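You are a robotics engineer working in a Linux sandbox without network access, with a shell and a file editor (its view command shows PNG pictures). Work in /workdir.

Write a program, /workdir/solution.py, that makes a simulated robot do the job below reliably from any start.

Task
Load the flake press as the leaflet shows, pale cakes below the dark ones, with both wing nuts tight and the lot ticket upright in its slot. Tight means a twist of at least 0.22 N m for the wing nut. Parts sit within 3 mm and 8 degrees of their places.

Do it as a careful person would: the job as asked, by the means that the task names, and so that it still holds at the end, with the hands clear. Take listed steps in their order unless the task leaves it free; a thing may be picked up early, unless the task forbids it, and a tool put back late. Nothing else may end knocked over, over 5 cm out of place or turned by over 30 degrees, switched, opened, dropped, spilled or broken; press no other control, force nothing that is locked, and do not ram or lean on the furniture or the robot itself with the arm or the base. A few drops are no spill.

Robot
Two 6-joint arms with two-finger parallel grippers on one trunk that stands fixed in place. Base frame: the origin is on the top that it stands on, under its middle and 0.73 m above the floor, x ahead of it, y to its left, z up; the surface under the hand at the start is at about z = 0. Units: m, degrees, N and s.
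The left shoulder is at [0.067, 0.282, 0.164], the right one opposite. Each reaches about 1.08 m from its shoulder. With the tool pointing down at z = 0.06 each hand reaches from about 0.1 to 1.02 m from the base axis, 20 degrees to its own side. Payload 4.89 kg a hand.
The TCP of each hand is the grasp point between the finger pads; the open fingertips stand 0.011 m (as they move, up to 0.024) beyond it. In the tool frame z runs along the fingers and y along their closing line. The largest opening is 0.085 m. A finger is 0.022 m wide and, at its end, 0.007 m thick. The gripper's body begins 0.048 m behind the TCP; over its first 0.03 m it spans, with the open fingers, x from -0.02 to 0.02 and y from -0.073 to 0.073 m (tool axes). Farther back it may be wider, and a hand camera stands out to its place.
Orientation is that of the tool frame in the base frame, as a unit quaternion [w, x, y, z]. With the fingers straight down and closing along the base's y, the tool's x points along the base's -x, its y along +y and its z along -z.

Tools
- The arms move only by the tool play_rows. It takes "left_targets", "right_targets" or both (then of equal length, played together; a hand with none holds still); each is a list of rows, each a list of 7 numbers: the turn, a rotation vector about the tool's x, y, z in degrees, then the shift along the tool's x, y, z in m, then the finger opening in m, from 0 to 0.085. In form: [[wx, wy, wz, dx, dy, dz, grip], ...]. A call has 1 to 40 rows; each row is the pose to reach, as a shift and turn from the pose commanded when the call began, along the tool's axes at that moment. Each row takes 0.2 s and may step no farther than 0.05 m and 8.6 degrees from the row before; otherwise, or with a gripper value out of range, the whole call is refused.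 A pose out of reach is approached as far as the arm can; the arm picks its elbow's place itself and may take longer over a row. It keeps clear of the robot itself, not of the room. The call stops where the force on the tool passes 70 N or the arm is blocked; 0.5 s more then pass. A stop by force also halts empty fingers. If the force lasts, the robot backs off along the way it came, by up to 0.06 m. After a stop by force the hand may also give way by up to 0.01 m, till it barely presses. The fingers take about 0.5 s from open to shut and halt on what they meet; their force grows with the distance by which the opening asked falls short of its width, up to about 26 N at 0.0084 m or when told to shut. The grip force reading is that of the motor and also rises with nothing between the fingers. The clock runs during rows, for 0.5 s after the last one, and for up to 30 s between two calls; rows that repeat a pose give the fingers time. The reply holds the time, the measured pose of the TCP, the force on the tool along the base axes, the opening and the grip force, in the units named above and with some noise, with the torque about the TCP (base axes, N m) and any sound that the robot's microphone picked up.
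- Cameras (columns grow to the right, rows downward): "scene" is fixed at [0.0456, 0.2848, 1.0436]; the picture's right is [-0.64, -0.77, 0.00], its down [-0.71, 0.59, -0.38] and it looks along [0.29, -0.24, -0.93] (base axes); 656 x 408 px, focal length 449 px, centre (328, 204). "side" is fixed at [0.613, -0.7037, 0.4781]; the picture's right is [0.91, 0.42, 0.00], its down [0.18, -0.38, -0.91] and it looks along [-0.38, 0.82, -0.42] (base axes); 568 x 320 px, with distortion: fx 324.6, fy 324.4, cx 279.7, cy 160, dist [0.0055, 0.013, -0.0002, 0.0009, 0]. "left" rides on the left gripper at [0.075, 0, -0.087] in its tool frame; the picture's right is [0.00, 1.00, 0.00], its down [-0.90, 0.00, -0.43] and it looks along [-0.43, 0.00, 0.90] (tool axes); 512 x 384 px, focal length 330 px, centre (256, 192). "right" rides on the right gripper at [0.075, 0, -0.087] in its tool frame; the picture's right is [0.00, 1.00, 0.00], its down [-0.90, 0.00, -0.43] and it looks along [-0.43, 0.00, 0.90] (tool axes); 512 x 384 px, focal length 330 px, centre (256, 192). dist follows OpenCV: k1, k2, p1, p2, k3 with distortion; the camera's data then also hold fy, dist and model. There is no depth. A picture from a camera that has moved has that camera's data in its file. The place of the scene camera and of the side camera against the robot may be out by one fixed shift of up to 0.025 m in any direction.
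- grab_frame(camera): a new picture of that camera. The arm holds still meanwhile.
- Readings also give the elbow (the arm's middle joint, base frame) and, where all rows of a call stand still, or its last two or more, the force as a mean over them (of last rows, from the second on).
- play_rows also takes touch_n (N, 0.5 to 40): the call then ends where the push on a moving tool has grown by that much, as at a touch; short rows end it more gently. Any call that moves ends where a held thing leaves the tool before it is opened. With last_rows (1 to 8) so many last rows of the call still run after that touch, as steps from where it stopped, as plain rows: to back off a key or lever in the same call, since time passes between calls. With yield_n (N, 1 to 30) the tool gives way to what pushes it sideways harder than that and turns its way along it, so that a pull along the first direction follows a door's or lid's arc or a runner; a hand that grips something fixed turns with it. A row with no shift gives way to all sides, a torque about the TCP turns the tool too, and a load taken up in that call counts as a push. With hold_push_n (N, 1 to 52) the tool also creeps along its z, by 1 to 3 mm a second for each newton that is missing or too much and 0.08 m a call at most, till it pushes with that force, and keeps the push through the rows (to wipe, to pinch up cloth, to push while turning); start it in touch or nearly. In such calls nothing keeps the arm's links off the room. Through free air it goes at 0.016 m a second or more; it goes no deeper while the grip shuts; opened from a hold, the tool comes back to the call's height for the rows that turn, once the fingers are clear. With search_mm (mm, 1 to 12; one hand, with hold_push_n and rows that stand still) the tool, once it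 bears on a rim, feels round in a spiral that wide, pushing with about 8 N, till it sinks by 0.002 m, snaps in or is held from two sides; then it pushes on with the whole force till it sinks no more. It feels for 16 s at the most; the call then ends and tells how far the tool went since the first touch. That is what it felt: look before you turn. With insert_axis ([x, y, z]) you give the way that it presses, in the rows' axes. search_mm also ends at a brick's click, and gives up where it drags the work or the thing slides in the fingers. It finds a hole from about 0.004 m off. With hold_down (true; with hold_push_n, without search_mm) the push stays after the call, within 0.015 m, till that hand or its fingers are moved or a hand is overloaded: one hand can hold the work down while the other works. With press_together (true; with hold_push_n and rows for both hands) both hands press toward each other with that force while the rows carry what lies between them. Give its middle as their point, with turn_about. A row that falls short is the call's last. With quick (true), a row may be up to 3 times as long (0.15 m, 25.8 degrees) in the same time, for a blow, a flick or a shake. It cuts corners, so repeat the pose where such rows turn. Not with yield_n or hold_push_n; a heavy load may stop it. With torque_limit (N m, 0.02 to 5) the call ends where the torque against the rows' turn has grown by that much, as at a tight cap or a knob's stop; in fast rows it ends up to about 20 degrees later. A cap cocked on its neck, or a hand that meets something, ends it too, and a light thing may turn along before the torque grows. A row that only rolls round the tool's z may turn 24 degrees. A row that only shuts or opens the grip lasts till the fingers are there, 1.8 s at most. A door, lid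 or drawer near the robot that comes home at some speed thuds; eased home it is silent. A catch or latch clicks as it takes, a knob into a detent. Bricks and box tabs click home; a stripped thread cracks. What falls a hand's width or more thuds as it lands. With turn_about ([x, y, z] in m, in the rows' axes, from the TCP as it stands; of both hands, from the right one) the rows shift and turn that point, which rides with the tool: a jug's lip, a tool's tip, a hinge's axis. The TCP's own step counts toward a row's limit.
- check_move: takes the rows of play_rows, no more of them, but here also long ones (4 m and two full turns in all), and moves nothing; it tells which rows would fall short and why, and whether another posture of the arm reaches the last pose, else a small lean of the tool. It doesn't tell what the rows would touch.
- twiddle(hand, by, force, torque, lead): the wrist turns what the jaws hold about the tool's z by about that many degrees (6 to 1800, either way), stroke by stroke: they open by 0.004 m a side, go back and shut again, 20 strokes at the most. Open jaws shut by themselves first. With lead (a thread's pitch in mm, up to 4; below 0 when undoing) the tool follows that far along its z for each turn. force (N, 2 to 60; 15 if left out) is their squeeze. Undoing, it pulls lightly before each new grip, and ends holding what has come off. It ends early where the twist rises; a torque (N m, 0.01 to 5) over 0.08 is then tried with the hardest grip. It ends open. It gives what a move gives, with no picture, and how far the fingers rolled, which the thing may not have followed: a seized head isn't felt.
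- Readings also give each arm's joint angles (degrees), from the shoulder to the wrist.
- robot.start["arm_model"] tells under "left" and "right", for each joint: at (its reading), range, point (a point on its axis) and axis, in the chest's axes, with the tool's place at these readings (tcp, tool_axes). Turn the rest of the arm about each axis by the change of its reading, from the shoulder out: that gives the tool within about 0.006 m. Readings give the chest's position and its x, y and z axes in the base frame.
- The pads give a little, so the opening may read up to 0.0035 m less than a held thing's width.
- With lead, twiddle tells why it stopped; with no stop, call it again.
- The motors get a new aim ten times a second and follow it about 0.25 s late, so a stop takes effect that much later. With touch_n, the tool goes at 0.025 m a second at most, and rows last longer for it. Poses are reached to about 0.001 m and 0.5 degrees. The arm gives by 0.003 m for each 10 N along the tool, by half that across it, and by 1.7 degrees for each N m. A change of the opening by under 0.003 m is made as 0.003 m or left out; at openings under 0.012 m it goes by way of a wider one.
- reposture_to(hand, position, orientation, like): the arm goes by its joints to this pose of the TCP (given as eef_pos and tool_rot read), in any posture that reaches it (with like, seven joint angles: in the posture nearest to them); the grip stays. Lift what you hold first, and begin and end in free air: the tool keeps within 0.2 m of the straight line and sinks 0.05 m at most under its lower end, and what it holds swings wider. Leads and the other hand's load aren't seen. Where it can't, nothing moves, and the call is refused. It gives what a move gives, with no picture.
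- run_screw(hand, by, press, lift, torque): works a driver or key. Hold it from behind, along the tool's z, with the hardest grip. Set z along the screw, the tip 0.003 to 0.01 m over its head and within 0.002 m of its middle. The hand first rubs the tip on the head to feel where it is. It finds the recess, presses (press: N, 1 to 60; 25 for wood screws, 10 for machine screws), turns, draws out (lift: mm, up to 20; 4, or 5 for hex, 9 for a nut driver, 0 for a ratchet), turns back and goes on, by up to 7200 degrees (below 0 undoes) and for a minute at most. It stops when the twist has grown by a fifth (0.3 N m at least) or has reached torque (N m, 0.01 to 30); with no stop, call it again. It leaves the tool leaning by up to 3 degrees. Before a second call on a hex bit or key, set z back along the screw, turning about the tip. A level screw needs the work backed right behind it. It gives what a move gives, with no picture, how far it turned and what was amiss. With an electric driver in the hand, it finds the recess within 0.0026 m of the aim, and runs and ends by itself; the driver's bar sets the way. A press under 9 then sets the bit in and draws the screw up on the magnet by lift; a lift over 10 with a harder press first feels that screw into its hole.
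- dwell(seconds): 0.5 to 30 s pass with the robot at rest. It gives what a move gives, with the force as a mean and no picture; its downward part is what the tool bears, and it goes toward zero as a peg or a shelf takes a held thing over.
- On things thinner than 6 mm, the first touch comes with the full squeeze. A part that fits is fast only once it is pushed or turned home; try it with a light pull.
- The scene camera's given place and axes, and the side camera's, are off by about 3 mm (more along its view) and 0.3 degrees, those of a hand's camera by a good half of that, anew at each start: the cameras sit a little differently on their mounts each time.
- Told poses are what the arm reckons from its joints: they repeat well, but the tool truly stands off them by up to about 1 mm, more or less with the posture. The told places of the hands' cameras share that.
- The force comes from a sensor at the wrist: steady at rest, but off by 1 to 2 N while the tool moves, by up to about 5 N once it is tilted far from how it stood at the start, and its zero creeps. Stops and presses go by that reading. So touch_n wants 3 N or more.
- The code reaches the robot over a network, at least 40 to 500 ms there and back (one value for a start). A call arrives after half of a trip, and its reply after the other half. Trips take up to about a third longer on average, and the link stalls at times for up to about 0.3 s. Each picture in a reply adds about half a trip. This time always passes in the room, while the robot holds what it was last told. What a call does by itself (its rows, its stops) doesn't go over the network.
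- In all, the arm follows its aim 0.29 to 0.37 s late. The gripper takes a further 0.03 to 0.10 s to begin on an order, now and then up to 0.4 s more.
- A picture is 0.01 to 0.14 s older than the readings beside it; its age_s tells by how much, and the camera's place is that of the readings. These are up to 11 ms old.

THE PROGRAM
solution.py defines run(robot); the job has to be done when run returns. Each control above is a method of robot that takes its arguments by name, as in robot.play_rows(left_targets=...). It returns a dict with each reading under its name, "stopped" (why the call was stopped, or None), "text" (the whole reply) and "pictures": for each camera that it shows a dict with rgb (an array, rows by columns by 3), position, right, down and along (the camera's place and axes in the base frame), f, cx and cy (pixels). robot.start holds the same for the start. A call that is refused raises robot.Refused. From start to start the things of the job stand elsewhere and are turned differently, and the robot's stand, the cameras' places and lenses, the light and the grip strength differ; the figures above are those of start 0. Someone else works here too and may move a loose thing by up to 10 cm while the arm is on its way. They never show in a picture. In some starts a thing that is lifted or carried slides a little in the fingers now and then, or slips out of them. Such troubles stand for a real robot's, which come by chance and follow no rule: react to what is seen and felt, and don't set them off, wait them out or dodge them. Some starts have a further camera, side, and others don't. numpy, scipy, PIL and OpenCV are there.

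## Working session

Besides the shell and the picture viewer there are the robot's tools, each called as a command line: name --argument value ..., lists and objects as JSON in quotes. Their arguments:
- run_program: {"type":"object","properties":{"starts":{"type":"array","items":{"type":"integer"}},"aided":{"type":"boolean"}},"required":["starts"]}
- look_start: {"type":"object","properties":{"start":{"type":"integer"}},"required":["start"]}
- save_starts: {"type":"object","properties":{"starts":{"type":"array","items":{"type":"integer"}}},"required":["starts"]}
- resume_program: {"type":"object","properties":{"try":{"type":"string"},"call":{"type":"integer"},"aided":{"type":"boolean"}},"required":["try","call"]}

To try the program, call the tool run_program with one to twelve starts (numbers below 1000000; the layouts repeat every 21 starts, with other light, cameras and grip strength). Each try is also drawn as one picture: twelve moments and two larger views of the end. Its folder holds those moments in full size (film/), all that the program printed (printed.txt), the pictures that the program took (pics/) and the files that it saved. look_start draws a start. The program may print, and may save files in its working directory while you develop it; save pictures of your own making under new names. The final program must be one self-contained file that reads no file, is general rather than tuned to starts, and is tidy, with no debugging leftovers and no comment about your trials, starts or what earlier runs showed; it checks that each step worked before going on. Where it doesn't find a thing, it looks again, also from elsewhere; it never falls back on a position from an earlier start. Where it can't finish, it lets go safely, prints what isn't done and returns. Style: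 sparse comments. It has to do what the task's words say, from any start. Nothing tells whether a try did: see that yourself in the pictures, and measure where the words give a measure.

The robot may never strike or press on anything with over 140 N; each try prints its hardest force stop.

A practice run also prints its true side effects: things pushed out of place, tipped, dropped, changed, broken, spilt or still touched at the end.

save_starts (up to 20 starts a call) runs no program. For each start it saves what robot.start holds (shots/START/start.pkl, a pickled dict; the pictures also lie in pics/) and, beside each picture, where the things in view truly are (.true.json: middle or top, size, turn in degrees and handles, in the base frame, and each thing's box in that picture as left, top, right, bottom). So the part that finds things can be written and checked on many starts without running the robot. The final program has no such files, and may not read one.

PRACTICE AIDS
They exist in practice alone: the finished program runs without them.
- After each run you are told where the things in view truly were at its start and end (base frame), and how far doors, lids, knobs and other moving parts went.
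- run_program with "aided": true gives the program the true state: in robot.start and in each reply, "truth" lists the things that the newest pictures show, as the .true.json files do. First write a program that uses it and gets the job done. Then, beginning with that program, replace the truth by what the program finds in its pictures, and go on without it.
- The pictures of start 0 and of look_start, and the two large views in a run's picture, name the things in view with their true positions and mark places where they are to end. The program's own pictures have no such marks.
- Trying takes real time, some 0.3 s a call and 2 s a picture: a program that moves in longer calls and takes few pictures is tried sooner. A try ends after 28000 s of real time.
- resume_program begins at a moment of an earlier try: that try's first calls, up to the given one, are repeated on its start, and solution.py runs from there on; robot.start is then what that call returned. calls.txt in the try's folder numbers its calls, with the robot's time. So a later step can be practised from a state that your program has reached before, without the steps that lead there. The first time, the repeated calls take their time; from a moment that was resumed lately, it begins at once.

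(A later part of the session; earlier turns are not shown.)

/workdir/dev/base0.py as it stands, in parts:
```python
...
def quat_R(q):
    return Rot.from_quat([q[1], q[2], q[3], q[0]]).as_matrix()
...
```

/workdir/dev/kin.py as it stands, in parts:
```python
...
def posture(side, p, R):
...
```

run_program --starts '[0]' --aided true

```text
start 0: the program ran to its end; ended at 207 s after 502 calls; force stops 0; side effects: none; picture: runs/008_start0/film.png
truly, at the start (base frame, m): press bed middle [0.279, 0.089, 0.065], turned -25.0 degrees; pale leaf cake middle [0.233, 0.4, 0.019], turned -95.0 degrees; dark leaf cake middle [0.315, 0.4, 0.019], turned -95.0 degrees; parting plate middle [0.312, -0.085, 0.023], turned -90.0 degrees; follower block middle [0.412, 0.4, 0.025], turned 1.0 degrees; die spring middle [0.236, 0.253, 0.024], turned 7.0 degrees; pale leaf cake middle [0.196, 0.327, 0.018], turned 27.0 degrees; dark leaf cake middle [0.315, 0.315, 0.019], turned -85.0 degrees; parting plate middle [0.312, -0.17, 0.023], turned -90.0 degrees; follower block middle [0.419, 0.24, 0.025], turned 105.0 degrees; die spring middle [0.32, 0.222, 0.024], turned -129.0 degrees; yoke bar middle [0.422, -0.193, 0.017], turned 109.0 degrees; lot ticket middle [0.315, -0.235, 0.036], turned 180.0 degrees; wing nut middle [0.233, -0.09, 0.022], turned 90.0 degrees; wing nut middle [0.177, -0.186, 0.007], turned 88.0 degrees; flake press leaflet middle [0.587, 0.046, 0.133], turned -91.0 degrees
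truly, at the end (base frame, m): press bed middle [0.279, 0.089, 0.065], turned -25.0 degrees; pale leaf cake middle [0.233, 0.4, 0.019], turned -95.0 degrees; dark leaf cake middle [0.315, 0.4, 0.019], turned -95.0 degrees; parting plate middle [0.312, -0.085, 0.023], turned -90.0 degrees; follower block middle [0.412, 0.4, 0.025], turned 1.0 degrees; die spring middle [0.236, 0.253, 0.024], turned 7.0 degrees; pale leaf cake middle [0.196, 0.327, 0.018], turned 27.0 degrees; dark leaf cake middle [0.315, 0.315, 0.019], turned -85.0 degrees; parting plate middle [0.312, -0.17, 0.023], turned -90.0 degrees; follower block middle [0.419, 0.24, 0.025], turned 105.0 degrees; die spring middle [0.32, 0.222, 0.024], turned -129.0 degrees; yoke bar middle [0.422, -0.193, 0.017], turned 109.0 degrees; lot ticket middle [0.315, -0.235, 0.036], turned 180.0 degrees; wing nut middle [0.233, -0.09, 0.022], turned 90.0 degrees; wing nut middle [0.177, -0.186, 0.007], turned 88.0 degrees; filter flannel middle [0.425, -0.403, 0.02], its own corners [[0.413, -0.408, 0.001], [0.348, -0.49, 0.01], [0.378, -0.491, 0.041], [0.547, -0.341, 0.001]], 26% lying open
```

```bash
cd /workdir; ls runs/008_start0; cat > dev/fitreach.py <<'EOF'
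import sys,re,pickle,glob,collections; sys.path.insert(0,'/workdir/dev')
from kin import *
np.set_printoptions(precision=3,suppress=True,linewidth=200)
D=pickle.load(open(glob.glob('/workdir/runs/008_start0/**/reach.pkl',recursive=True)[0],'rb'))
C=collections.Counter(); B=[]
def segd(a,b,c,d):
    t=np.linspace(0,1,25)[:,None]; P=a+(b-a)*t; u=d-c
    k=np.clip((P-c)@u/(u@u),0,1)[:,None]
    return np.linalg.norm(P-c-k*u,axis=1).min()
for side,p,u,R,t in D:
    m=re.search(r'short: (row [\d, ]+) \(row (\d): (.*?); short by ([\d.]+) m and ([\d.]+)',t)
    C[(m.group(2),m.group(3)) if m else t[:40]]+=1
    if m and m.group(2)=='2' and 'meet' in m.group(3):
        q=p+u*float(m.group(4)); r=posture(side,q,R)
        if r is None: continue
        j,k=r
        w2back=k['w1']-0.055*k['link']
        B.append((side,q,R,j,k,m.group(3)))
for k,v in C.most_common(): print(v,k)
for side,q,R,j,k,why in B[:60]:
    print(side[0],q,j.round(0),'upper-w2 %.3f'%segd(k['sh'],k['el'],k['w1']-.02*k['link'],k['wrist']),'upper-tool %.3f'%segd(k['sh'],k['el'],k['wrist']-.02*R[:,2],q-.1*R[:,2]),'foot-tool %.3f'%segd(k['foot']*[1,1,0],k['foot'],k['wrist'],q), why[-10:])
EOF
python3 dev/fitreach.py
```

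```text
calls.txt
film
film.png
pics
printed.txt
reach.pkl
solution.py
441 ('2', "the arm would meet the robot's body")
33 every row is in reach
14 ('2', "the arm can't take that pose from this posture")
6 ('1', "the arm would meet the robot's body")
3 ('1', 'joint 6 at its end (1 is at the shoulder)')
2 ('1', 'the arm would meet the other arm')
1 ('2', 'joint 6 at its end (1 is at the shoulder)')
l [0.211 0.372 0.14 ] [ -30.  -48.  145.   83.   94. -145.] upper-w2 0.213 upper-tool 0.152 foot-tool 0.159 bot's body
r [ 0.386 -0.41   0.14 ] [ -78.  -42.  156.   76.   39. -152.] upper-w2 0.156 upper-tool 0.141 foot-tool 0.223 bot's body
l [0.175 0.364 0.14 ] [ 26. -11. 139.  75. 124. -76.] upper-w2 0.249 upper-tool 0.213 foot-tool 0.128 bot's body
r [ 0.266 -0.428  0.14 ] [-43. -51. 148.  97.  90.  35.] upper-w2 0.193 upper-tool 0.174 foot-tool 0.206 bot's body
l [0.298 0.431 0.02 ] [-70. -19. 159. 112.  69. -94.] upper-w2 0.128 upper-tool 0.158 foot-tool 0.230 bot's body
r [ 0.137 -0.176  0.02 ] [ 41. -16. 159. 143.  90.   6.] upper-w2 0.122 upper-tool 0.218 foot-tool 0.256 bot's body
l [0.204 0.369 0.2  ] [-20. -39. 134.  72.  99.  97.] upper-w2 0.271 upper-tool 0.204 foot-tool 0.157 bot's body
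r [ 0.262 -0.372  0.28 ] [-80. -56. 127.  41.  72. -58.] upper-w2 0.311 upper-tool 0.188 foot-tool 0.238 bot's body
l [0.153 0.238 0.14 ] [ 73. -36. 159. 130. 134.  24.] upper-w2 0.125 upper-tool 0.215 foot-tool 0.196 bot's body
r [ 0.189 -0.342  0.2  ] [-26. -15. 131.  55.  92.   9.] upper-w2 0.292 upper-tool 0.186 foot-tool 0.155 bot's body
l [0.32  0.306 0.04 ] [  4. -13. 159. 158.  99. -36.] upper-w2 0.118 upper-tool 0.237 foot-tool 0.266 bot's body
l [0.1   0.324 0.08 ] [ 44. -19. 149.  90. 112. -10.] upper-w2 0.193 upper-tool 0.166 foot-tool 0.104 bot's body
r [ 0.315 -0.437  0.02 ] [-35. -16. 159. 143.  90.  49.] upper-w2 0.122 upper-tool 0.218 foot-tool 0.256 bot's body
l [0.247 0.292 0.28 ] [ -50.  -45.  128.   43.   68. -166.] upper-w2 0.309 upper-tool 0.195 foot-tool 0.255 bot's body
l [0.184 0.282 0.28 ] [-56. -52. 128.  33.  79.  46.] upper-w2 0.299 upper-tool 0.162 foot-tool 0.219 bot's body
r [ 0.218 -0.277  0.14 ] [  3. -49. 148.  99.  90. -99.] upper-w2 0.194 upper-tool 0.182 foot-tool 0.213 bot's body
l [0.374 0.197 0.08 ] [ 32.  40. 158. 254. 117.  -1.] upper-w2 0.134 upper-tool 0.117 foot-tool 0.249 bot's body
r [ 0.187 -0.376  0.08 ] [-28.  -0. 141.  81.  98. -14.] upper-w2 0.237 upper-tool 0.181 foot-tool 0.134 bot's body
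l [0.401 0.379 0.08 ] [-19. -15. 159. 169.  87.  51.] upper-w2 0.118 upper-tool 0.233 foot-tool 0.281 bot's body
r [ 0.366 -0.183  0.04 ] [ -14.    5.  160.  164.   45. -118.] upper-w2 0.116 upper-tool 0.235 foot-tool 0.278 bot's body
l [0.113 0.309 0.02 ] [ 13.  -6. 152. 102.  99. 129.] upper-w2 0.169 upper-tool 0.165 foot-tool 0.123 bot's body
r [ 0.113 -0.239  0.02 ] [   5.    9.  147.   97.   80. -111.] upper-w2 0.198 upper-tool 0.181 foot-tool 0.189 bot's body
l [0.128 0.295 0.14 ] [ 26.  -6. 134.  69. 102. 110.] upper-w2 0.275 upper-tool 0.204 foot-tool 0.142 bot's body
r [ 0.261 -0.296  0.04 ] [ -19.  -32.  159.  118.   78. -122.] upper-w2 0.126 upper-tool 0.169 foot-tool 0.231 bot's body
l [0.293 0.131 0.08 ] [ 36.   1. 159. 194.  99. 137.] upper-w2 0.124 upper-tool 0.211 foot-tool 0.285 bot's body
r [ 0.164 -0.112  0.2  ] [ 54. -39. 159. 164.  99. 164.] upper-w2 0.123 upper-tool 0.240 foot-tool 0.277 bot's body
l [0.295 0.377 0.04 ] [-24. -27. 159. 132.  90. -21.] upper-w2 0.123 upper-tool 0.198 foot-tool 0.239 bot's body
r [ 0.296 -0.456  0.04 ] [-43. -27. 159. 132.  90.  61.] upper-w2 0.123 upper-tool 0.198 foot-tool 0.239 bot's body
l [0.187 0.298 0.04 ] [  3. -20. 153. 107.  94.  18.] upper-w2 0.167 upper-tool 0.177 foot-tool 0.176 bot's body
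r [ 0.197 -0.247  0.04 ] [ -0. -33. 159. 114.  80.  65.] upper-w2 0.129 upper-tool 0.160 foot-tool 0.221 bot's body
l [0.124 0.291 0.2  ] [ 31. -66. 144.  85. 103.  43.] upper-w2 0.222 upper-tool 0.175 foot-tool 0.148 bot's body
r [ 0.33 -0.41  0.02] [  3.   8. 159. 175. 124.  21.] upper-w2 0.118 upper-tool 0.230 foot-tool 0.264 bot's body
l [0.18  0.417 0.2  ] [-23. -37. 135.  70. 110. -49.] upper-w2 0.267 upper-tool 0.202 foot-tool 0.125 bot's body
r [ 0.246 -0.332  0.04 ] [-35. -17. 153. 102.  79.  46.] upper-w2 0.168 upper-tool 0.162 foot-tool 0.206 bot's body
l [0.174 0.33  0.02 ] [-19.  10. 145.  95.  93.  60.] upper-w2 0.210 upper-tool 0.190 foot-tool 0.145 bot's body
l [0.213 0.042 0.04 ] [ 32.  11. 159. 194.  64.  86.] upper-w2 0.124 upper-tool 0.212 foot-tool 0.285 bot's body
r [ 0.26  -0.455  0.2  ] [-51. -53. 140.  87.  90.  55.] upper-w2 0.241 upper-tool 0.205 foot-tool 0.206 bot's body
l [0.304 0.21  0.08 ] [ 22. -16. 159. 168.  98. 135.] upper-w2 0.119 upper-tool 0.234 foot-tool 0.276 bot's body
r [ 0.317 -0.397  0.02 ] [-12.  -9. 159. 155. 104. -99.] upper-w2 0.119 upper-tool 0.235 foot-tool 0.258 bot's body
l [0.356 0.442 0.02 ] [-63. -11. 159. 129.  60.  50.] upper-w2 0.124 upper-tool 0.200 foot-tool 0.261 bot's body
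r [ 0.222 -0.249  0.02 ] [ -2. -23. 159. 125.  80. -78.] upper-w2 0.123 upper-tool 0.183 foot-tool 0.235 bot's body
l [0.177 0.389 0.14 ] [ -2.  -8. 137.  71. 114.  71.] upper-w2 0.261 upper-tool 0.204 foot-tool 0.121 bot's body
r [ 0.182 -0.425  0.28 ] [-38. -60. 130.  70. 105. -79.] upper-w2 0.292 upper-tool 0.237 foot-tool 0.168 bot's body
l [0.309 0.373 0.2  ] [-40. -54. 142.  92.  75.  59.] upper-w2 0.229 upper-tool 0.207 foot-tool 0.254 bot's body
l [0.271 0.308 0.04 ] [ -6. -27. 159. 132.  90.  11.] upper-w2 0.123 upper-tool 0.198 foot-tool 0.239 bot's body
r [ 0.117 -0.217  0.14 ] [ 11. -23. 140.  73.  77. -16.] upper-w2 0.245 upper-tool 0.170 foot-tool 0.211 bot's body
l [0.16  0.315 0.2  ] [ 16. -61. 143.  84. 105. -57.] upper-w2 0.228 upper-tool 0.184 foot-tool 0.149 bot's body
l [0.251 0.309 0.14 ] [-39. -27. 142.  73.  73. -72.] upper-w2 0.234 upper-tool 0.156 foot-tool 0.221 bot's body
r [ 0.107 -0.296  0.2  ] [ 20. -27. 132.  61.  98.  49.] upper-w2 0.283 upper-tool 0.189 foot-tool 0.137 bot's body
l [0.212 0.43  0.04 ] [-23. -25. 158. 117. 110.  44.] upper-w2 0.133 upper-tool 0.179 foot-tool 0.152 bot's body
r [ 0.297 -0.451  0.04 ] [-41. -27. 159. 132.  90.  62.] upper-w2 0.123 upper-tool 0.198 foot-tool 0.239 bot's body
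l [0.391 0.439 0.2  ] [ -50.  -52.  152.  124.   63. -125.] upper-w2 0.166 upper-tool 0.233 foot-tool 0.293 bot's body
r [ 0.31  -0.356  0.08 ] [-34. -36. 154. 113.  76. -25.] upper-w2 0.154 upper-tool 0.183 foot-tool 0.247 bot's body
l [0.2   0.341 0.2  ] [-31. -28. 133.  60.  88. -13.] upper-w2 0.283 upper-tool 0.182 foot-tool 0.165 bot's body
r [ 0.142 -0.292  0.2  ] [ 68. -66. 155. 106. 132. -55.] upper-w2 0.151 upper-tool 0.193 foot-tool 0.154 bot's body
l [0.13  0.306 0.04 ] [ 44.   9. 142.  94. 114.  52.] upper-w2 0.231 upper-tool 0.227 foot-tool 0.134 bot's body
r [ 0.323 -0.412  0.08 ] [ -69.  -41.  157.   94.   62. -174.] upper-w2 0.145 upper-tool 0.136 foot-tool 0.227 bot's body
l [0.204 0.043 0.14 ] [ 58.  19. 160. 238. 103.   9.] upper-w2 0.128 upper-tool 0.133 foot-tool 0.255 bot's body
r [ 0.481 -0.529  0.08 ] [-50.  12. 159. 206.  60. -22.] upper-w2 0.127 upper-tool 0.196 foot-tool 0.281 bot's body
l [0.258 0.434 0.28 ] [-46. -52. 128.  76.  90.  23.] upper-w2 0.297 upper-tool 0.260 foot-tool 0.229 bot's body
```

```bash
cd /workdir; cat >> dev/fitreach.py <<'EOF'
print('=====')
rows=[]
for side,q,R,j,k,why in B:
    if j[2]>158.3: continue
    Z0,Z1=np.zeros(3),np.array([0,0,1.2])
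    e2=k['el']+0.13*k['lat']
    post=min(segd(k['sh'],k['el'],Z0,Z1),segd(k['el'],e2,Z0,Z1))
    hand=[q+R@np.array(v) for v in ([0,.045,.01],[0,-.045,.01],[0,.065,-.04],[0,-.065,-.04],[0,.065,-.09],[0,-.065,-.09],[.085,0,-.095],[-.05,0,-.1])]
    def pd(P,c,d):
        u=d-c; kk=np.clip((P-c)@u/(u@u),0,1); return np.linalg.norm(P-c-kk*u)
    f0=k['foot']*[1,1,0]; f1=k['foot']+[0,0,.0]
    hb=min(pd(P,f0,f1) for P in hand); hs=min(pd(P,k['foot'],k['sh']) for P in hand); hu=min(pd(P,k['sh'],k['el']) for P in hand); hf=min(pd(P,e2,k['w1']) for P in hand)
    ax=(k['wrist'],q-.06*R[:,2])
    rows.append([post,hb,hs,hu,hf,segd(*ax,k['foot'],k['sh']),segd(*ax,k['sh'],k['el']),k['el'][2],*j[1:5]])
rows=np.array(rows)
print('post hb hs hu hf ax-sh ax-up'); print(np.percentile(rows[:,:7],[0,5,20,40,60,80],axis=0))
m=rows[:,0]>0.125
print(len(rows),m.sum()); print(np.sort(rows[:,0])[::5]); print(rows[m][:45])
EOF
python3 dev/fitreach.py | sed -n '/=====/,$p'
```

```text
=====
post hb hs hu hf ax-sh ax-up
[[0.043 0.079 0.075 0.052 0.107 0.117 0.117]
 [0.07  0.096 0.084 0.088 0.138 0.135 0.137]
 [0.155 0.11  0.095 0.098 0.15  0.149 0.152]
 [0.232 0.128 0.099 0.102 0.156 0.16  0.163]
 [0.283 0.155 0.103 0.107 0.158 0.168 0.17 ]
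 [0.293 0.182 0.121 0.139 0.16  0.184 0.192]]
278 245
[0.043 0.053 0.065 0.072 0.085 0.108 0.123 0.134 0.137 0.147 0.153 0.155 0.156 0.158 0.167 0.18  0.195 0.202 0.209 0.215 0.224 0.228 0.231 0.236 0.245 0.251 0.258 0.262 0.267 0.272 0.274 0.276 0.28
 0.282 0.284 0.285 0.286 0.286 0.287 0.287 0.288 0.288 0.289 0.29  0.292 0.296 0.3   0.302 0.304 0.308 0.314 0.323 0.337 0.345 0.366 0.401]
[[  0.196   0.11    0.084   0.103   0.156   0.127   0.128   0.449 -48.125 145.449  82.822  93.876]
 [  0.136   0.219   0.087   0.087   0.154   0.141   0.141   0.479 -42.434 155.991  75.75   39.26 ]
 [  0.296   0.09    0.09    0.155   0.156   0.168   0.198   0.583 -10.704 138.904  75.162 123.743]
 [  0.13    0.145   0.12    0.121   0.158   0.161   0.161   0.432 -51.07  148.398  97.328  90.   ]
 [  0.237   0.132   0.085   0.093   0.155   0.168   0.171   0.496 -38.934 134.293  71.815  98.658]
 [  0.248   0.115   0.081   0.086   0.134   0.15    0.147   0.575 -15.252 130.653  55.415  91.684]
 [  0.323   0.107   0.101   0.118   0.149   0.138   0.156   0.568 -18.651 148.803  90.055 112.426]
 [  0.285   0.161   0.103   0.104   0.156   0.17    0.17    0.445 -48.775 148.034  99.259  90.   ]
 [  0.323   0.108   0.11    0.11    0.148   0.152   0.155   0.59   -0.133 140.861  81.087  98.386]
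 [  0.287   0.119   0.107   0.107   0.162   0.156   0.159   0.588  -5.754 152.449 102.409  98.973]
 [  0.287   0.162   0.101   0.101   0.159   0.167   0.167   0.586   8.748 147.449  96.719  79.895]
 [  0.296   0.127   0.082   0.092   0.157   0.166   0.171   0.589  -5.523 133.614  68.837 102.025]
 [  0.284   0.137   0.098   0.098   0.151   0.172   0.173   0.564 -20.417 152.503 107.399  94.069]
 [  0.302   0.105   0.095   0.119   0.162   0.147   0.154   0.336 -66.261 143.661  84.629 103.178]
 [  0.226   0.108   0.079   0.102   0.163   0.161   0.175   0.506 -36.74  135.418  69.636 110.453]
 [  0.236   0.15    0.107   0.107   0.165   0.156   0.156   0.571 -17.424 152.534 101.645  79.091]
 [  0.308   0.112   0.114   0.123   0.161   0.173   0.174   0.584  10.133 145.309  95.482  92.811]
 [  0.28    0.092   0.091   0.149   0.155   0.162   0.18    0.586  -8.486 136.509  71.28  114.254]
 [  0.156   0.141   0.118   0.133   0.155   0.2     0.207   0.38  -59.56  129.545  69.702 104.997]
 [  0.147   0.195   0.122   0.122   0.162   0.189   0.189   0.416 -53.699 142.036  91.718  75.377]
 [  0.287   0.172   0.102   0.102   0.148   0.141   0.141   0.557 -22.869 139.762  73.459  76.843]
 [  0.288   0.13    0.091   0.096   0.162   0.154   0.162   0.369 -61.26  142.556  84.378 104.687]
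 [  0.191   0.152   0.095   0.095   0.158   0.13    0.13    0.544 -27.076 142.079  72.819  72.607]
 [  0.291   0.106   0.08    0.101   0.16    0.15    0.153   0.543 -27.297 132.394  60.668  98.04 ]
 [  0.228   0.115   0.11    0.11    0.163   0.171   0.179   0.549 -25.496 157.745 117.085 110.116]
 [  0.18    0.169   0.103   0.103   0.153   0.182   0.182   0.508 -36.166 154.414 113.05   75.91 ]
 [  0.202   0.126   0.081   0.088   0.136   0.145   0.144   0.541 -27.898 132.578  59.701  88.464]
 [  0.376   0.103   0.1     0.132   0.163   0.157   0.193   0.337 -66.103 155.294 105.987 132.386]
 [  0.275   0.112   0.145   0.158   0.164   0.199   0.214   0.585   8.915 141.515  93.652 114.132]
 [  0.135   0.178   0.103   0.103   0.151   0.135   0.135   0.487 -40.756 156.783  94.347  61.825]
 [  0.288   0.141   0.097   0.103   0.156   0.164   0.169   0.297 -71.897 149.322  99.491 102.056]
 [  0.308   0.109   0.105   0.106   0.153   0.139   0.155   0.571 -17.577 147.958  89.307 110.287]
 [  0.229   0.113   0.13    0.13    0.156   0.172   0.175   0.567 -19.03  156.712 115.27  101.374]
 [  0.283   0.094   0.089   0.102   0.144   0.13    0.146   0.547 -26.133 141.892  74.749 110.435]
 [  0.156   0.151   0.115   0.121   0.158   0.19    0.19    0.354 -63.503 128.172  64.668  90.   ]
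 [  0.335   0.101   0.165   0.18    0.152   0.195   0.226   0.588   5.86  147.273 102.039 127.239]
 [  0.216   0.097   0.082   0.107   0.158   0.153   0.169   0.528 -31.418 142.746  83.097 111.605]
 [  0.17    0.143   0.1     0.106   0.163   0.156   0.156   0.263 -76.589 149.631  98.001  88.529]
 [  0.278   0.104   0.102   0.116   0.157   0.164   0.171   0.55  -25.082 156.116 111.336 105.712]
 [  0.285   0.165   0.098   0.098   0.159   0.162   0.163   0.49  -40.065 143.621  89.172  94.299]
 [  0.264   0.157   0.101   0.103   0.157   0.167   0.167   0.441 -49.422 148.142  98.72   90.   ]
 [  0.276   0.128   0.096   0.104   0.165   0.152   0.152   0.573 -16.401 156.315 106.434  79.144]
 [  0.285   0.177   0.088   0.088   0.16    0.171   0.171   0.589  -4.772 132.912  68.607  80.434]
 [  0.202   0.195   0.094   0.09    0.153   0.164   0.164   0.551 -24.802 131.147  61.971  81.592]
 [  0.3     0.181   0.103   0.103   0.157   0.168   0.168   0.443 -49.097 148.088  98.991  90.   ]]
```

```bash
cd /workdir; cat > /tmp/t.py <<'EOF'
import pickle,numpy as np,cv2,sys
sys.path.insert(0,'dev')
from base0 import *
np.set_printoptions(precision=2,suppress=True,linewidth=200)
crops=[]
for s in range(21):
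    st=pickle.load(open(f'shots/{s}/start.pkl','rb'))
    for side in('left','right'):
        p=st['pictures'][side]; R=quat_R(st[side+'_tool_rot'])
        t=R.T@(p['position']-st[side+'_eef_pos']); C=R.T@np.array([p['right'],p['down'],p['along']]).T
        N=np.array([[0,1,0],[-.9026,0,-.4305],[-.4305,0,.9026]]).T
        g=p['rgb'].astype(np.float32).mean(2)
        if s<8: print(s,side,t*1000,Rot.from_matrix(N.T@C).as_rotvec(degrees=True),p['f'],st[side+'_finger_gap'])
        if s<8: crops.append(np.hstack([p['rgb'][228:290,100:152],p['rgb'][228:290,360:412]]))
im=np.vstack([np.hstack(crops[i:i+4]) for i in range(0,16,4)])
im=cv2.resize((255*(im/255)**.6).astype(np.uint8),None,fx=4,fy=4,interpolation=cv2.INTER_NEAREST)
for i in range(4):
    cv2.line(im,(0,i*248+38),(1700,i*248+38),(255,0,0),1)
    for x in (186,248): cv2.line(im,(i*416+x,0),(i*416+x,1000),(255,0,0),1)
cv2.imwrite('/tmp/a.png',im[:,:,::-1])
EOF
python3 /tmp/t.py
```

```text
0 left [ 74.62   0.5  -88.65] [ 0.08  0.06 -0.1 ] 330.3 0.0853
0 right [ 74.33   0.45 -86.45] [ 0.12  0.12 -0.09] 330.3 0.0853
1 left [ 74.9    0.18 -88.2 ] [-0.03 -0.03 -0.05] 330.3 0.0853
1 right [ 74.53   0.4  -86.85] [ 0.02 -0.05 -0.03] 330.3 0.0853
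2 left [ 75.2    0.52 -88.5 ] [-0.05 -0.06  0.03] 330.3 0.0851
2 right [ 74.5   0.5 -86.8] [-0.04 -0.04  0.02] 330.3 0.0851
3 left [ 75.8    0.45 -87.9 ] [ 0.09  0.02 -0.11] 330.3 0.0852
3 right [ 74.33   0.08 -86.75] [ 0.11  0.08 -0.  ] 330.3 0.0852
4 left [ 74.6    0.28 -88.6 ] [-0.04 -0.03 -0.09] 330.3 0.0851
4 right [ 74.1  -0.7 -86.6] [-0.04 -0.   -0.07] 330.3 0.0851
5 left [ 75.2  -0.4 -88.6] [ 0.04 -0.05  0.11] 330.3 0.0852
5 right [ 75.7   0.  -86.7] [ 0.03 -0.08  0.13] 330.3 0.0852
6 left [ 75.3   0.  -88.1] [-0.07 -0.12 -0.05] 330.3 0.0852
6 right [ 75.1   0.9 -86.7] [-0.11 -0.15 -0.05] 330.3 0.0852
7 left [ 75.5   0.2 -88.8] [0.03 0.01 0.  ] 330.3 0.0852
7 right [ 75.03   1.05 -86.55] [ 0.06 -0.03  0.04] 330.3 0.0852
```

View /tmp/a.png

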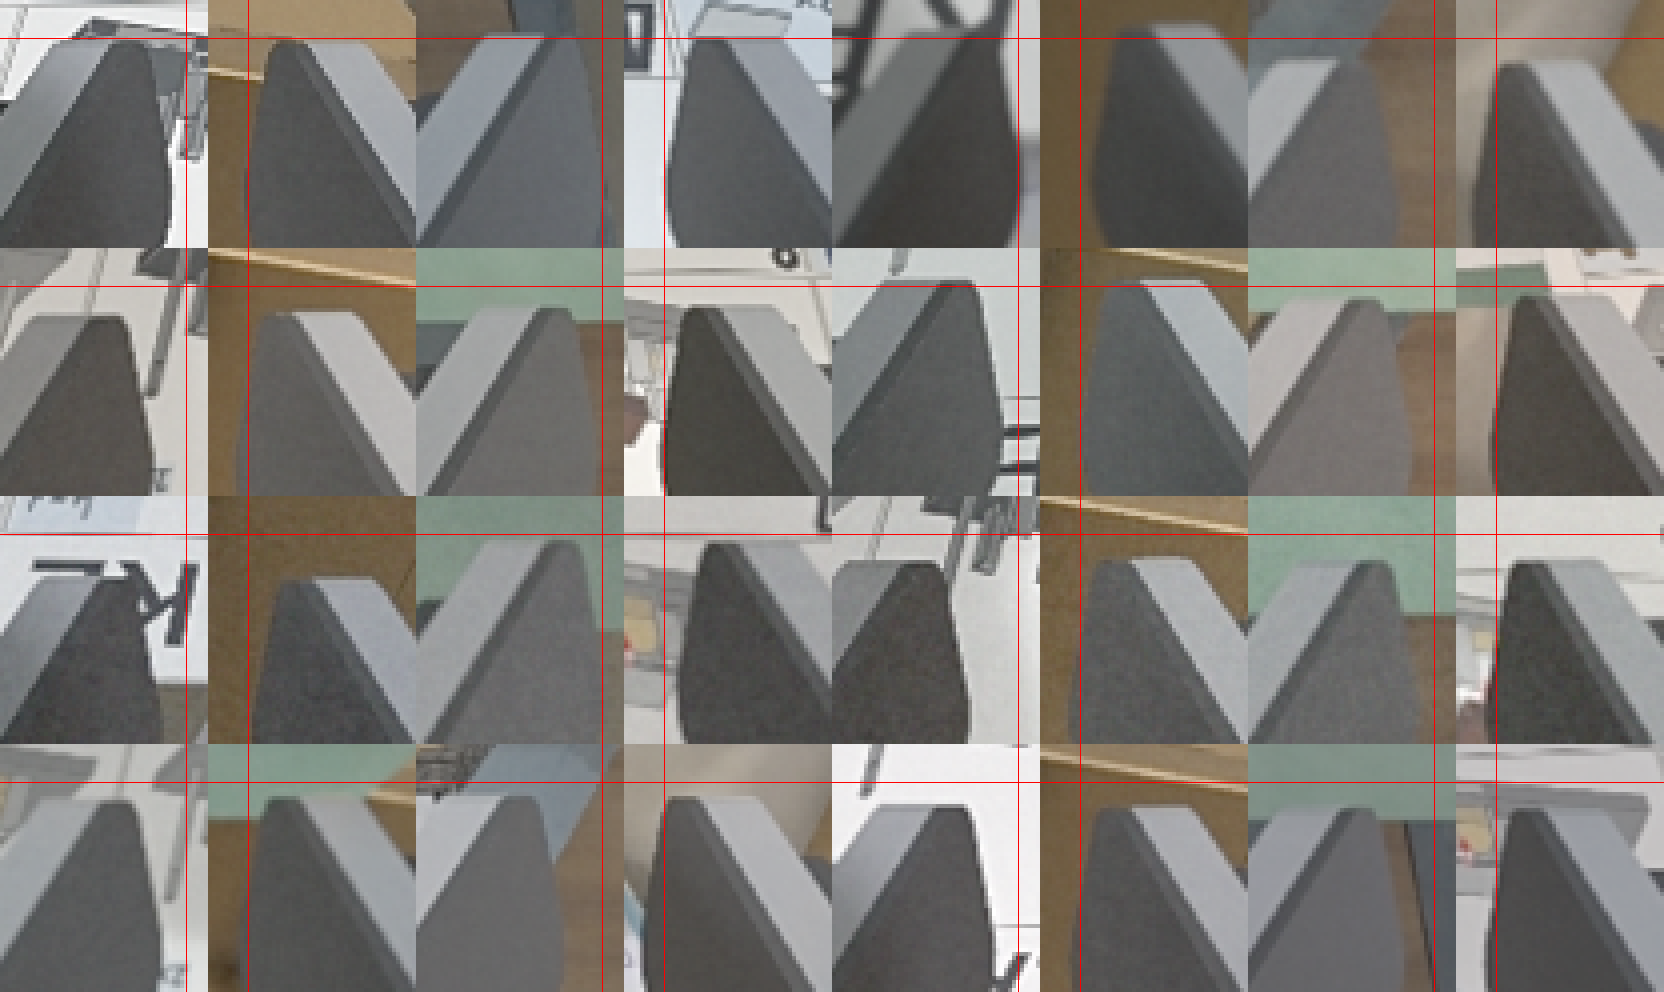

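```bash
cd /workdir; cat > dev/a_geom.py <<'EOF'
"""Load the flake press: cakes, plates, followers, yoke, springs, wing nuts and the lot ticket."""
import itertools
from functools import lru_cache

import cv2
import numpy as np
from numpy.linalg import inv, norm
from scipy.spatial import ConvexHull
from scipy.spatial.transform import Rotation

MM = 0.001
X, Y, Z = np.eye(3)


class Trouble(Exception):
    pass


# ---------------------------------------------------------------- poses

def pose(p=(0, 0, 0), R=np.eye(3)):
    T = np.eye(4)
    T[:3, :3], T[:3, 3] = R, p
    return T


def shift(x=0, y=0, z=0):
    return pose((x, y, z))


def turn(axis, degrees):
    return pose(R=Rotation.from_rotvec(np.radians(degrees) * axis).as_matrix())


def twist(v):
    return pose(v[:3], Rotation.from_rotvec(v[3:]).as_matrix())


def carry(T, points):
    return np.asarray(points) @ T[:3, :3].T + T[:3, 3]


def unit(v):
    return v / max(norm(v), 1e-12)


def angle(a, b):
    return np.degrees(np.arccos(np.clip(unit(a) @ unit(b), -1, 1)))


def heading(v):
    return np.degrees(np.arctan2(v[1], v[0]))


def wrap(degrees):
    return (degrees + 180) % 360 - 180


def swing(a, b):
    return unit(np.cross(a, b)) * angle(a, b)


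def apart(A, B):
    return norm(A[:3, 3] - B[:3, 3])


def turned(A, B):
    return np.degrees(np.arccos(np.clip((np.trace(A[:3, :3].T @ B[:3, :3]) - 1) / 2, -1, 1)))


DOWN = turn(Y, 180)


def pointing(p, yaw, pitch=0):
    return pose(p) @ turn(Z, yaw) @ DOWN @ turn(Y, pitch)


def segment_distance(points, a, b):
    t = np.clip((points - a) @ (b - a) / ((b - a) @ (b - a)), 0, 1)
    return norm(points - a - t[:, None] * (b - a), axis=1).min()


# ---------------------------------------------------------------- shapes, drawn in mm

def box(xs, ys, zs):
    return np.array(list(itertools.product(xs, ys, zs)), float)


def brick(x, y, z):
    return box((-x / 2, x / 2), (-y / 2, y / 2), (-z / 2, z / 2))


def circle(radius, z, x=0):
    a = np.linspace(0, 2 * np.pi, 24, endpoint=False)
    return np.column_stack([x + radius * np.cos(a), radius * np.sin(a), np.full(24, z)])


def cylinder(radius, z0, z1, x=0):
    return np.vstack([circle(radius, z0, x), circle(radius, z1, x)])


class Shape:
    """A union of convex solids, with the outlines of its holes as (polygon, face normal)."""

    def __init__(self, solids, holes=(), step=2.0):
        self.solids = [s * MM for s in solids]
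        self.corners = np.vstack(self.solids)
        self.size = np.ptp(self.corners, axis=0)
        self.faces, edges, skin = [], [], []
        for solid in self.solids:
            hull = ConvexHull(solid)
            self.faces.append(np.unique(hull.equations.round(6), axis=0))
            for i, corners in enumerate(hull.simplices):
                a, b, c = solid[corners]
                count = int(max(norm(b - a), norm(c - a)) / (3 * MM)) + 2
                u, v = np.mgrid[0:1:count * 1j, 0:1:count * 1j].reshape(2, -1, 1)
                skin.append((a + u * (b - a) + v * (c - a))[(u + v <= 1.001)[:, 0]])
                for k, j in enumerate(hull.neighbors[i]):
                    n, m = hull.equations[i, :3], hull.equations[j, :3]
                    if i < j and n @ m < 0.9999:
                        edges.append((*solid[np.delete(corners, k)], n, m))
        for outline, normal in holes:
            edges += [(a * MM, b * MM, normal, normal) for a, b in zip(outline, np.roll(outline, 1, axis=0))]
        skin = np.vstack(skin)
        self.skin = skin[np.unique((skin / (3 * MM)).round(), axis=0, return_index=True)[1]]
        samples = []
        for a, b, n, m in edges:
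            count = max(1, round(norm(b - a) / (step * MM)))
            samples += [(a + (b - a) * (k + 0.5) / count, unit(b - a), n, m) for k in range(count)]
        self.points, self.tangents, self.left, self.right = np.array(samples).transpose(1, 0, 2)
        fold = (self.left * self.right).sum(1)
        self.crisp = (fold < 0.8) | (fold > 0.99999)

    def hides(self, points, eye):
        hidden = np.zeros(len(points), bool)
        for faces in self.faces:
            depth = points @ faces[:, :3].T + faces[:, 3] + 0.15 * MM
            rate = (eye - points) @ faces[:, :3].T
            with np.errstate(divide='ignore', invalid='ignore'):
                t = -depth / rate
            hidden |= np.where(rate < 0, t, 0).max(1).clip(0) < np.where(rate >= 0, t, 1).min(1).clip(None, 1)
        return hidden


BED_TOP, GUIDE_TOP, STUD_TOP, SLOT_TOP, BOARD_TOP = 15, 63, 131, 27, 11
POCKET_X, STUD_X, SLOT_Y = 36.4, 90, -37.8


def press_solids():
    solids = [box((-105, 105), (-45, 45), (0, BED_TOP)),
              box((-18.7, 18.7), (SLOT_Y - 5.3, SLOT_Y + 5.3), (BED_TOP, SLOT_TOP))]
    section = ((27.2, BED_TOP), (30.2, BED_TOP), (30.2, GUIDE_TOP), (29.4, GUIDE_TOP), (27.2, GUIDE_TOP - 6))
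    wall = np.array([(across, along, z) for across, z in section for along in (15, 30.2)])
    for end in (-1, 1):
        solids.append(np.vstack([cylinder(4, BED_TOP, STUD_TOP - 2, end * STUD_X), circle(3, STUD_TOP, end * STUD_X)]))
        for sx, sy, order in itertools.product((-1, 1), (-1, 1), ([0, 1, 2], [1, 0, 2])):
            solids.append(wall[:, order] * (sx, sy, 1) + (end * POCKET_X, 0, 0))
    return solids


def nut_solids():
    outline = ((8, 2.7), (17.2, 7.7), (20, 16.3), (17.1, 21), (11.1, 20.2), (7.6, 10))
    wing = np.array([(x, y, z - 10.5) for x, z in outline for y in (-1.9, 1.9)])
    return [cylinder(9, -10.5, -0.5), wing, wing * (-1, 1, 1)]


CAKE = Shape([brick(50, 50, 16)])
SHAPES = {
    'pale cake': CAKE,
    'dark cake': CAKE,
    'parting plate': Shape([brick(50, 50, 5)]),
    'follower block': Shape([brick(50, 50, 28)]),
    'yoke bar': Shape([brick(208, 28, 12)],
                      [(circle(4.9, 6 * s, STUD_X * end), Z * s) for s in (-1, 1) for end in (-1, 1)], step=3),
    'die spring': Shape([cylinder(9, -13, 13)], [(circle(5, 13 * s), Z * s) for s in (-1, 1)]),
    'wing nut': Shape(nut_solids(), [(circle(4, -0.5), Z), (circle(4, -10.5), -Z)], step=1.5),
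    'lot ticket': Shape([brick(30, 4, 50)]),
}
PRESS = Shape(press_solids(), [(box((-16.5, 16.5), (SLOT_Y - 3.2, SLOT_Y + 3.2), [SLOT_TOP])[[0, 1, 3, 2]], Z)], step=4)
EOF
cat > dev/b_hand.py <<'EOF'


# ---------------------------------------------------------------- the arms

OPEN = 0.085
CAMERA = shift(0.075, 0, -0.087) @ turn(Y, -25.5) @ turn(Z, 90)


def fingertip(gap):
    return np.sqrt(0.0575 ** 2 - (gap / 2 - 0.0055) ** 2) - 0.033


@lru_cache(None)
def hand_boxes(gap_mm):
    """The gripper in its tool frame as boxes (low corner, high corner); the pads come first."""
    h, tip = gap_mm / 2, fingertip(gap_mm * MM) / MM
    wide = 63 + 0.26 * h
    finger = [(11, h, h + 7.5, tip - 38, tip), (8, h + 7, h + 13.5, tip - 40, tip - 6),
              (14.5, h - 1, h + 33, tip - 60, tip - 39), (19, h / 2, (h + 33 + wide) / 2 + 4, tip - 78, tip - 60)]
    boxes = [((-w, min(s * a, s * b), z0), (w, max(s * a, s * b), z1)) for w, a, b, z0, z1 in finger for s in (-1, 1)]
    boxes += [((-20, -wide, -100), (20, wide, tip - 78)), ((-38, -38, -200), (38, 38, -100)),
              ((-56, -18, -122), (-35, 18, -84)), ((37, -8, -128), (70, 8, -103)),
              ((62, -16, -119), (70, 16, -90)), ((70, -16, -119), (101, 16, -81))]
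    return np.array(boxes) * MM


def hand_corners(gap):
    boxes = hand_boxes(round(gap / MM))
    picks = np.array(list(itertools.product((0, 1), repeat=3)))
    return boxes[:, picks, np.arange(3)]


def box_distance(points, boxes):
    beyond = np.abs(points[:, None] - boxes.mean(1)) - np.ptp(boxes, axis=1) / 2
    return (norm(beyond.clip(0), axis=2) + beyond.max(2).clip(None, 0)).min(1)


class Hand:
    def __init__(self, robot, side):
        self.robot, self.side = robot, side
        self.sign = 1 if side == 'left' else -1
        self.shoulder = np.add(robot.start['arm_model'][side]['point'][0], robot.start['chest position'])
        self.home = pointing((0.45, 0.45 * self.sign, 0.36), 0)
        self.mount = np.eye(4)
        self.load = None
        self.read(robot.start)
        self.grip = min(self.gap, OPEN)

    def read(self, reply):
        w, *xyz = reply[self.side + '_tool_rot']
        self.T = pose(reply[self.side + '_eef_pos'], Rotation.from_quat([*xyz, w]).as_matrix())
        self.gap = reply[self.side + '_finger_gap']
        self.force = np.array(reply[self.side + '_ft_force'])
        self.torque = np.array(reply[self.side + '_wrist_torque'])
        self.reply = reply

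    def posture(self, T):
        """For a tool pose: the room left to the robot's own body, the wrist's roll, and the wrist's links."""
        wrist = carry(T, -0.242 * Z)
        away = wrist - self.shoulder
        if norm(away[:2]) < 0.15:
            return -1, 0, None
        bearing = np.arctan2(away[1], away[0]) + self.sign * np.arcsin(0.1337 / norm(away[:2]))
        out = np.array([np.cos(bearing), np.sin(bearing), 0])
        across = np.cross(Z, out)
        link = unit(np.cross(T[:3, 2], across))
        knuckle = wrist - 0.0997 * link
        u, h = (knuckle - self.shoulder) @ out, knuckle[2] - self.shoulder[2]
        cosine = (u * u + h * h - 0.4265 ** 2 - 0.392 ** 2) / (2 * 0.4265 * 0.392)
        if not -0.928 < cosine < 0.97 or abs(T[:3, 2] @ across) > 0.94:
            return -1, 0, None
        bend = np.arccos(cosine)
        lift = np.arctan2(u, h) - np.arctan2(0.392 * np.sin(bend), 0.4265 + 0.392 * cosine)
        roll = np.degrees(np.arctan2(-T[:3, 1] @ link, -T[:3, 0] @ link))
        if abs(roll) > 173 or np.degrees(lift + bend + np.arctan2(link[2], link @ out)) > 265:
            return -1, roll, None
        joint = self.shoulder - self.sign * 0.138 * across
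        elbow = joint + 0.4265 * (np.sin(lift) * out + np.cos(lift) * Z)
        rim = carry(T, [(0, s * y, z) for s in (-1, 1) for y, z in ((0.045, 0.01), (0.065, -0.04), (0.065, -0.09))]
                    + [(0.085, 0, -0.095), (-0.05, 0, -0.1)])
        axis = carry(T, np.linspace(-0.06, -0.242, 5)[:, None] * Z)
        reach = np.vstack([np.linspace(joint, elbow, 6), np.linspace(elbow + self.sign * 0.13 * across, knuckle, 6)])
        room = min(segment_distance(rim, self.shoulder * (1, 1, 0), self.shoulder) - 0.11,
                   segment_distance(rim, self.shoulder, joint) - 0.1,
                   segment_distance(rim, joint, elbow) - 0.1,
                   segment_distance(axis, self.shoulder, joint) - 0.135,
                   segment_distance(axis, joint, elbow) - 0.135,
                   segment_distance(np.vstack([reach, axis, [knuckle]]), 0 * Z, Z) - 0.155,
                   segment_distance(rim, 0 * Z, Z) - 0.11)
        return room, roll, ((carry(T, -0.19 * Z), wrist), (wrist, knuckle), (knuckle, reach[-3]))

    def room(self, T, obstacles, gap=None, load=None):
        """How far the arm, the hand and what it holds stay from all else, less the margins."""
        room, _, links = self.posture(T)
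        if room < 0:
            return room
        gap = self.gap if gap is None else gap
        points, margins = obstacles[:, :3], obstacles[:, 3]
        room = min(0.02, carry(T, hand_corners(gap))[..., 2].min() - 1.0 * MM)
        for a, b in links:
            room = min(room, min(a[2], b[2]) - 0.075)
            tall = points[points[:, 2] > min(a[2], b[2]) - 0.095][::3]
            if len(tall):
                room = min(room, segment_distance(tall, a, b) - 0.075)
        local = carry(inv(T), points)
        near = (np.abs(local - (0.022, 0, -0.088)) < (0.1, 0.095, 0.133)).all(1)
        if room > 0 and near.any():
            room = min(room, (box_distance(local[near], hand_boxes(round(gap / MM))) - margins[near]).min())
        if room > 0 and load is not None:
            half = SHAPES[load.kind].size / 2
            local = carry(inv(load.T), local)
            near = (np.abs(local) < half + 0.03).all(1)
            if near.any():
                room = min(room, (box_distance(local[near], np.array([[-half, half]])) - margins[near]).min())
        return room

    def line(self, A, B, fractions):
        """Poses from A to B, rolling the way that the wrist allows."""
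        leans = [swing(-Z, T[:3, 2]) for T in (A, B)]
        yaws = [heading((turn(-lean, 1) @ T)[:3, 1]) - 90 for lean, T in zip(leans, (A, B))]
        change = wrap(yaws[1] - yaws[0])
        if abs(self.posture(B)[1] - self.posture(A)[1] - change) > 180:
            change -= np.copysign(360, change)
        return [pose(A[:3, 3] + t * (B - A)[:3, 3]) @ turn(leans[0] + t * (leans[1] - leans[0]), 1)
                @ pointing((0, 0, 0), yaws[0] + t * change) for t in fractions]

    def leg(self, A, B, stride=0.045, degrees=8.0, ease=False):
        probes = self.line(A, B, np.linspace(0, 1, 5))
        count = max(apart(A, B) / stride, 4 * max(map(turned, probes, probes[1:])) / degrees, 1)
        t = np.linspace(0, 1, int(np.ceil(count * (1.5 if ease else 1))) + 1)[1:]
        return self.line(A, B, t * t * (3 - 2 * t) if ease else t)

    def rows(self, poses):
        steps = [inv(self.T) @ T for T in poses]
        return {self.side + '_targets': [
            [*Rotation.from_matrix(S[:3, :3]).as_rotvec(degrees=True).tolist(), *S[:3, 3].tolist(), float(self.grip)]
            for S in steps]}

    def play(self, poses, **options):
        """Run through these poses; False if a touch or a limit ended the move."""
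        while poses:
            count = next((i for i, T in enumerate(poses[:40]) if i and turned(self.T, T) > 165), 40)
            self.read(self.robot.play_rows(**self.rows(poses[:count]), **options))
            if self.reply['stopped'] or 'out of reach' in self.reply['text']:
                return False
            poses = poses[count:]
            if poses and (apart(self.T, poses[0]) > 0.048 or turned(self.T, poses[0]) > 8.4):
                poses = self.leg(self.T, poses[0]) + poses[1:]
        return True

    def move(self, T, stride=0.045, **options):
        return self.play(self.leg(self.T, T, stride, ease=not options) + [T], **options)

    def settle(self, T):
        self.move(T)
        if apart(self.T, T) > 0.35 * MM:
            self.play([T, T])

    def set_grip(self, opening):
        self.grip = float(np.clip(opening, 0, OPEN))
        self.play([self.T] * 3)

    def route(self, goal, obstacles, then=()):
        """Waypoints to the goal that keep clear of the bench and that the robot can follow."""
        def raised(T, outward):
            p = T[:3, 3] + outward * unit((T[:3, 3] - self.shoulder) * (1, 1, 0))
            return pose((p[0], p[1], max(p[2], 0.19)), T[:3, :3])

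        if min(self.posture(T)[0] for T in (goal, *then)) < 0:
            return None
        hub = pointing((0.38, 0.12 * self.sign, 0.27), 0)
        ways = [[]] + [[raised(self.T, a), raised(goal, b)] for a, b in itertools.product((0, 0.06), repeat=2)]
        ways += [[raised(self.T, a), hub, raised(goal, a)] for a in (0, 0.06, 0.12)]
        first = self.room(self.T, obstacles, load=self.load)
        refusals = 0
        for way in ways:
            stops = [self.T] + [T for T in way if min(apart(T, self.T), apart(T, goal)) > MM] + [goal]
            path = [T for A, B in zip(stops, stops[1:]) for T in self.leg(A, B, 0.02, 10)]
            rolls = [self.posture(T)[1] for T in path]
            if np.abs(np.diff(rolls)).max(initial=0) > 90:
                continue
            wanted = [min(0.015, 0.3 * apart(T, goal), min(first, 0) + 0.3 * apart(T, self.T)) for T in path]
            if any(self.room(T, obstacles, load=self.load) < least for T, least in zip(path, wanted)):
                continue
            checks = [T for A, B in zip(stops, stops[1:]) for T in self.leg(A, B, 0.12, 40)] + list(then)
            if 'every row is in reach' in self.robot.check_move(**self.rows(checks[:40]))['text']:
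                return stops
            refusals += 1
            if refusals == 3:
                break
        return None

    def follow(self, stops):
        path = [T for A, B in zip(stops, stops[1:]) for T in self.leg(A, B, ease=self.load is not None)]
        return self.play(path + [stops[-1]] * 2)

    def go(self, goal, obstacles, then=()):
        stops = self.route(goal, obstacles, then)
        return stops is not None and self.follow(stops)

    def look(self):
        return View(self.robot.grab_frame(camera=self.side)['pictures'][self.side], self)
EOF
cat > dev/collect.py <<'EOF'

import pickle
NAMES = {'pale leaf cake': 'pale cake', 'dark leaf cake': 'dark cake'}
class View:
    def __init__(s, pic, hand):
        s.d = dict(pic=pic, side=hand.side, T=hand.T, gap=hand.gap)
def run(robot):
    hands = [Hand(robot, s) for s in ('left', 'right')]
    truth = {}
    def note(r):
        for t in r['truth'] if isinstance(r['truth'], list) else r['truth']['things']:
            truth[(t['name'], tuple(t['centre']))] = t
    note(robot.start)
    none = np.zeros((0, 4)); data = []
    for h in hands:
        h.move(h.home)
    for h in hands:
        for y in (0.34, 0.10):
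            ok = h.go(pose((0.40, y * h.sign, 0.48)) @ turn(Z, 90) @ turn(X, 180) @ inv(CAMERA), none)
            data.append(('survey', ok, h.look().d))
        h.go(h.home, none)
    pts = []
    for t in truth.values():
        T = pose(t['centre']) @ turn(Z, t['yaw']); k = NAMES.get(t['name'], t['name'])
        if k in SHAPES: pts.append(carry(T, SHAPES[k].skin))
        if k == 'press bed':
            P = shift(*t['centre'][:2], 0) @ turn(Z, t['yaw']); pts.append(carry(P, PRESS.skin))
        if 'leaflet' in k:
            u, v = np.mgrid[-.21:.21:60j, 0:1:40j].reshape(2, -1)
            pts.append(carry(shift(*t['centre'][:2], 0) @ turn(Z, t['yaw']), np.column_stack([u, -.097 + .19 * v, .265 * v])))
    pts = np.vstack(pts); obs = np.column_stack([pts, np.full(len(pts), 0.005)])
    for h in hands:
        for yaw in (-100, 0, 100):
            ok = h.go(pointing((*P[:2, 3], 0.19), yaw - 30 * h.sign), obs)
            data.append(('press', ok, h.look().d))
        todo = [t for t in truth.values() if NAMES.get(t['name'], t['name']) in SHAPES and (h.sign < 0) == (t['name'] in ('parting plate', 'yoke bar', 'wing nut', 'lot ticket'))]
        seen = set()
        for t in sorted(todo, key=lambda t: -t['tilt']):
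            if t['name'] in seen and not t['tilt']: continue
            seen.add(t['name']); dirs = []
            for yaw, pitch in [(0, 25), (0, -5), (-60 * h.sign, -5), (0, 55), (-45 * h.sign, 55), (45 * h.sign, 55), (-45 * h.sign, 25), (-90 * h.sign, 55), (0, 40), (-45 * h.sign, 40)]:
                R = pointing((0, 0, 0), yaw, pitch); C = R @ CAMERA
                d = 0.26 if t['name'] == 'yoke bar' else 0.2
                T = pose(t['centre'] - C[:3, 3] - d * C[:3, 2] + 0.012 * C[:3, 1]) @ R
                if all(angle(C[:3, 2], q) > 25 for q in dirs) and h.room(T, obs) > 0.005 and h.go(T, obs):
                    dirs.append(C[:3, 2]); data.append((t['name'], t['centre'], h.look().d))
                    if len(dirs) == 2: break
            if len(dirs) < 2: print('few views', t['name'], t['centre'], len(dirs))
        print('home', h.go(h.home, obs))
    pickle.dump((list(truth.values()), data), open('data.pkl', 'wb'))
EOF
cat dev/a_geom.py dev/b_hand.py dev/collect.py > solution.py; python3 - <<'EOF'
import time; t=time.time()
exec(open('/workdir/solution.py').read())
print(time.time()-t, len(PRESS.skin), len(PRESS.points), {k:(len(s.skin),len(s.points)) for k,s in SHAPES.items()})
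print(CAMERA.round(3)); print((pose((0.40, .3, 0.48)) @ turn(Z, 90) @ turn(X, 180) @ inv(CAMERA)).round(3)); print(pointing((0,0,0),0,25.5).round(3))
import pickle
class R: start=pickle.load(open('/workdir/shots/0/start.pkl','rb'))
for s in ('left','right'):
    h=Hand(R,s); print([ (round(h.posture(pointing((.4,0,.2),y))[1]), round(h.posture(pointing((.4,0,.2),y))[0],3)) for y in (-90,0,90)], h.posture(h.home)[:2])
EOF
```

```text
0.8432111740112305 8462 3080 {'pale cake': (898, 232), 'dark cake': (898, 232), 'parting plate': (642, 208), 'follower block': (1154, 256), 'yoke bar': (2042, 424), 'die spring': (258, 408), 'wing nut': (256, 480), 'lot ticket': (426, 168)}
[[ 0.    -0.903 -0.431  0.075]
 [ 1.     0.     0.     0.   ]
 [ 0.    -0.431  0.903 -0.087]
 [ 0.     0.     0.     1.   ]]
[[-0.903  0.    -0.431  0.43 ]
 [ 0.     1.     0.     0.3  ]
 [ 0.431  0.    -0.903  0.369]
 [ 0.     0.     0.     1.   ]]
[[-0.903  0.    -0.431  0.   ]
 [ 0.     1.     0.     0.   ]
 [ 0.431  0.    -0.903  0.   ]
 [ 0.     0.     0.     1.   ]]
[(-53, np.float64(0.12)), (37, np.float64(0.12)), (127, np.float64(0.12))] (np.float64(0.08838018667216904), np.float64(-24.413017181921173))
[(-127, np.float64(0.12)), (-37, np.float64(0.12)), (53, np.float64(0.12))] (np.float64(0.08859879696059703), np.float64(24.38461130055886))
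```

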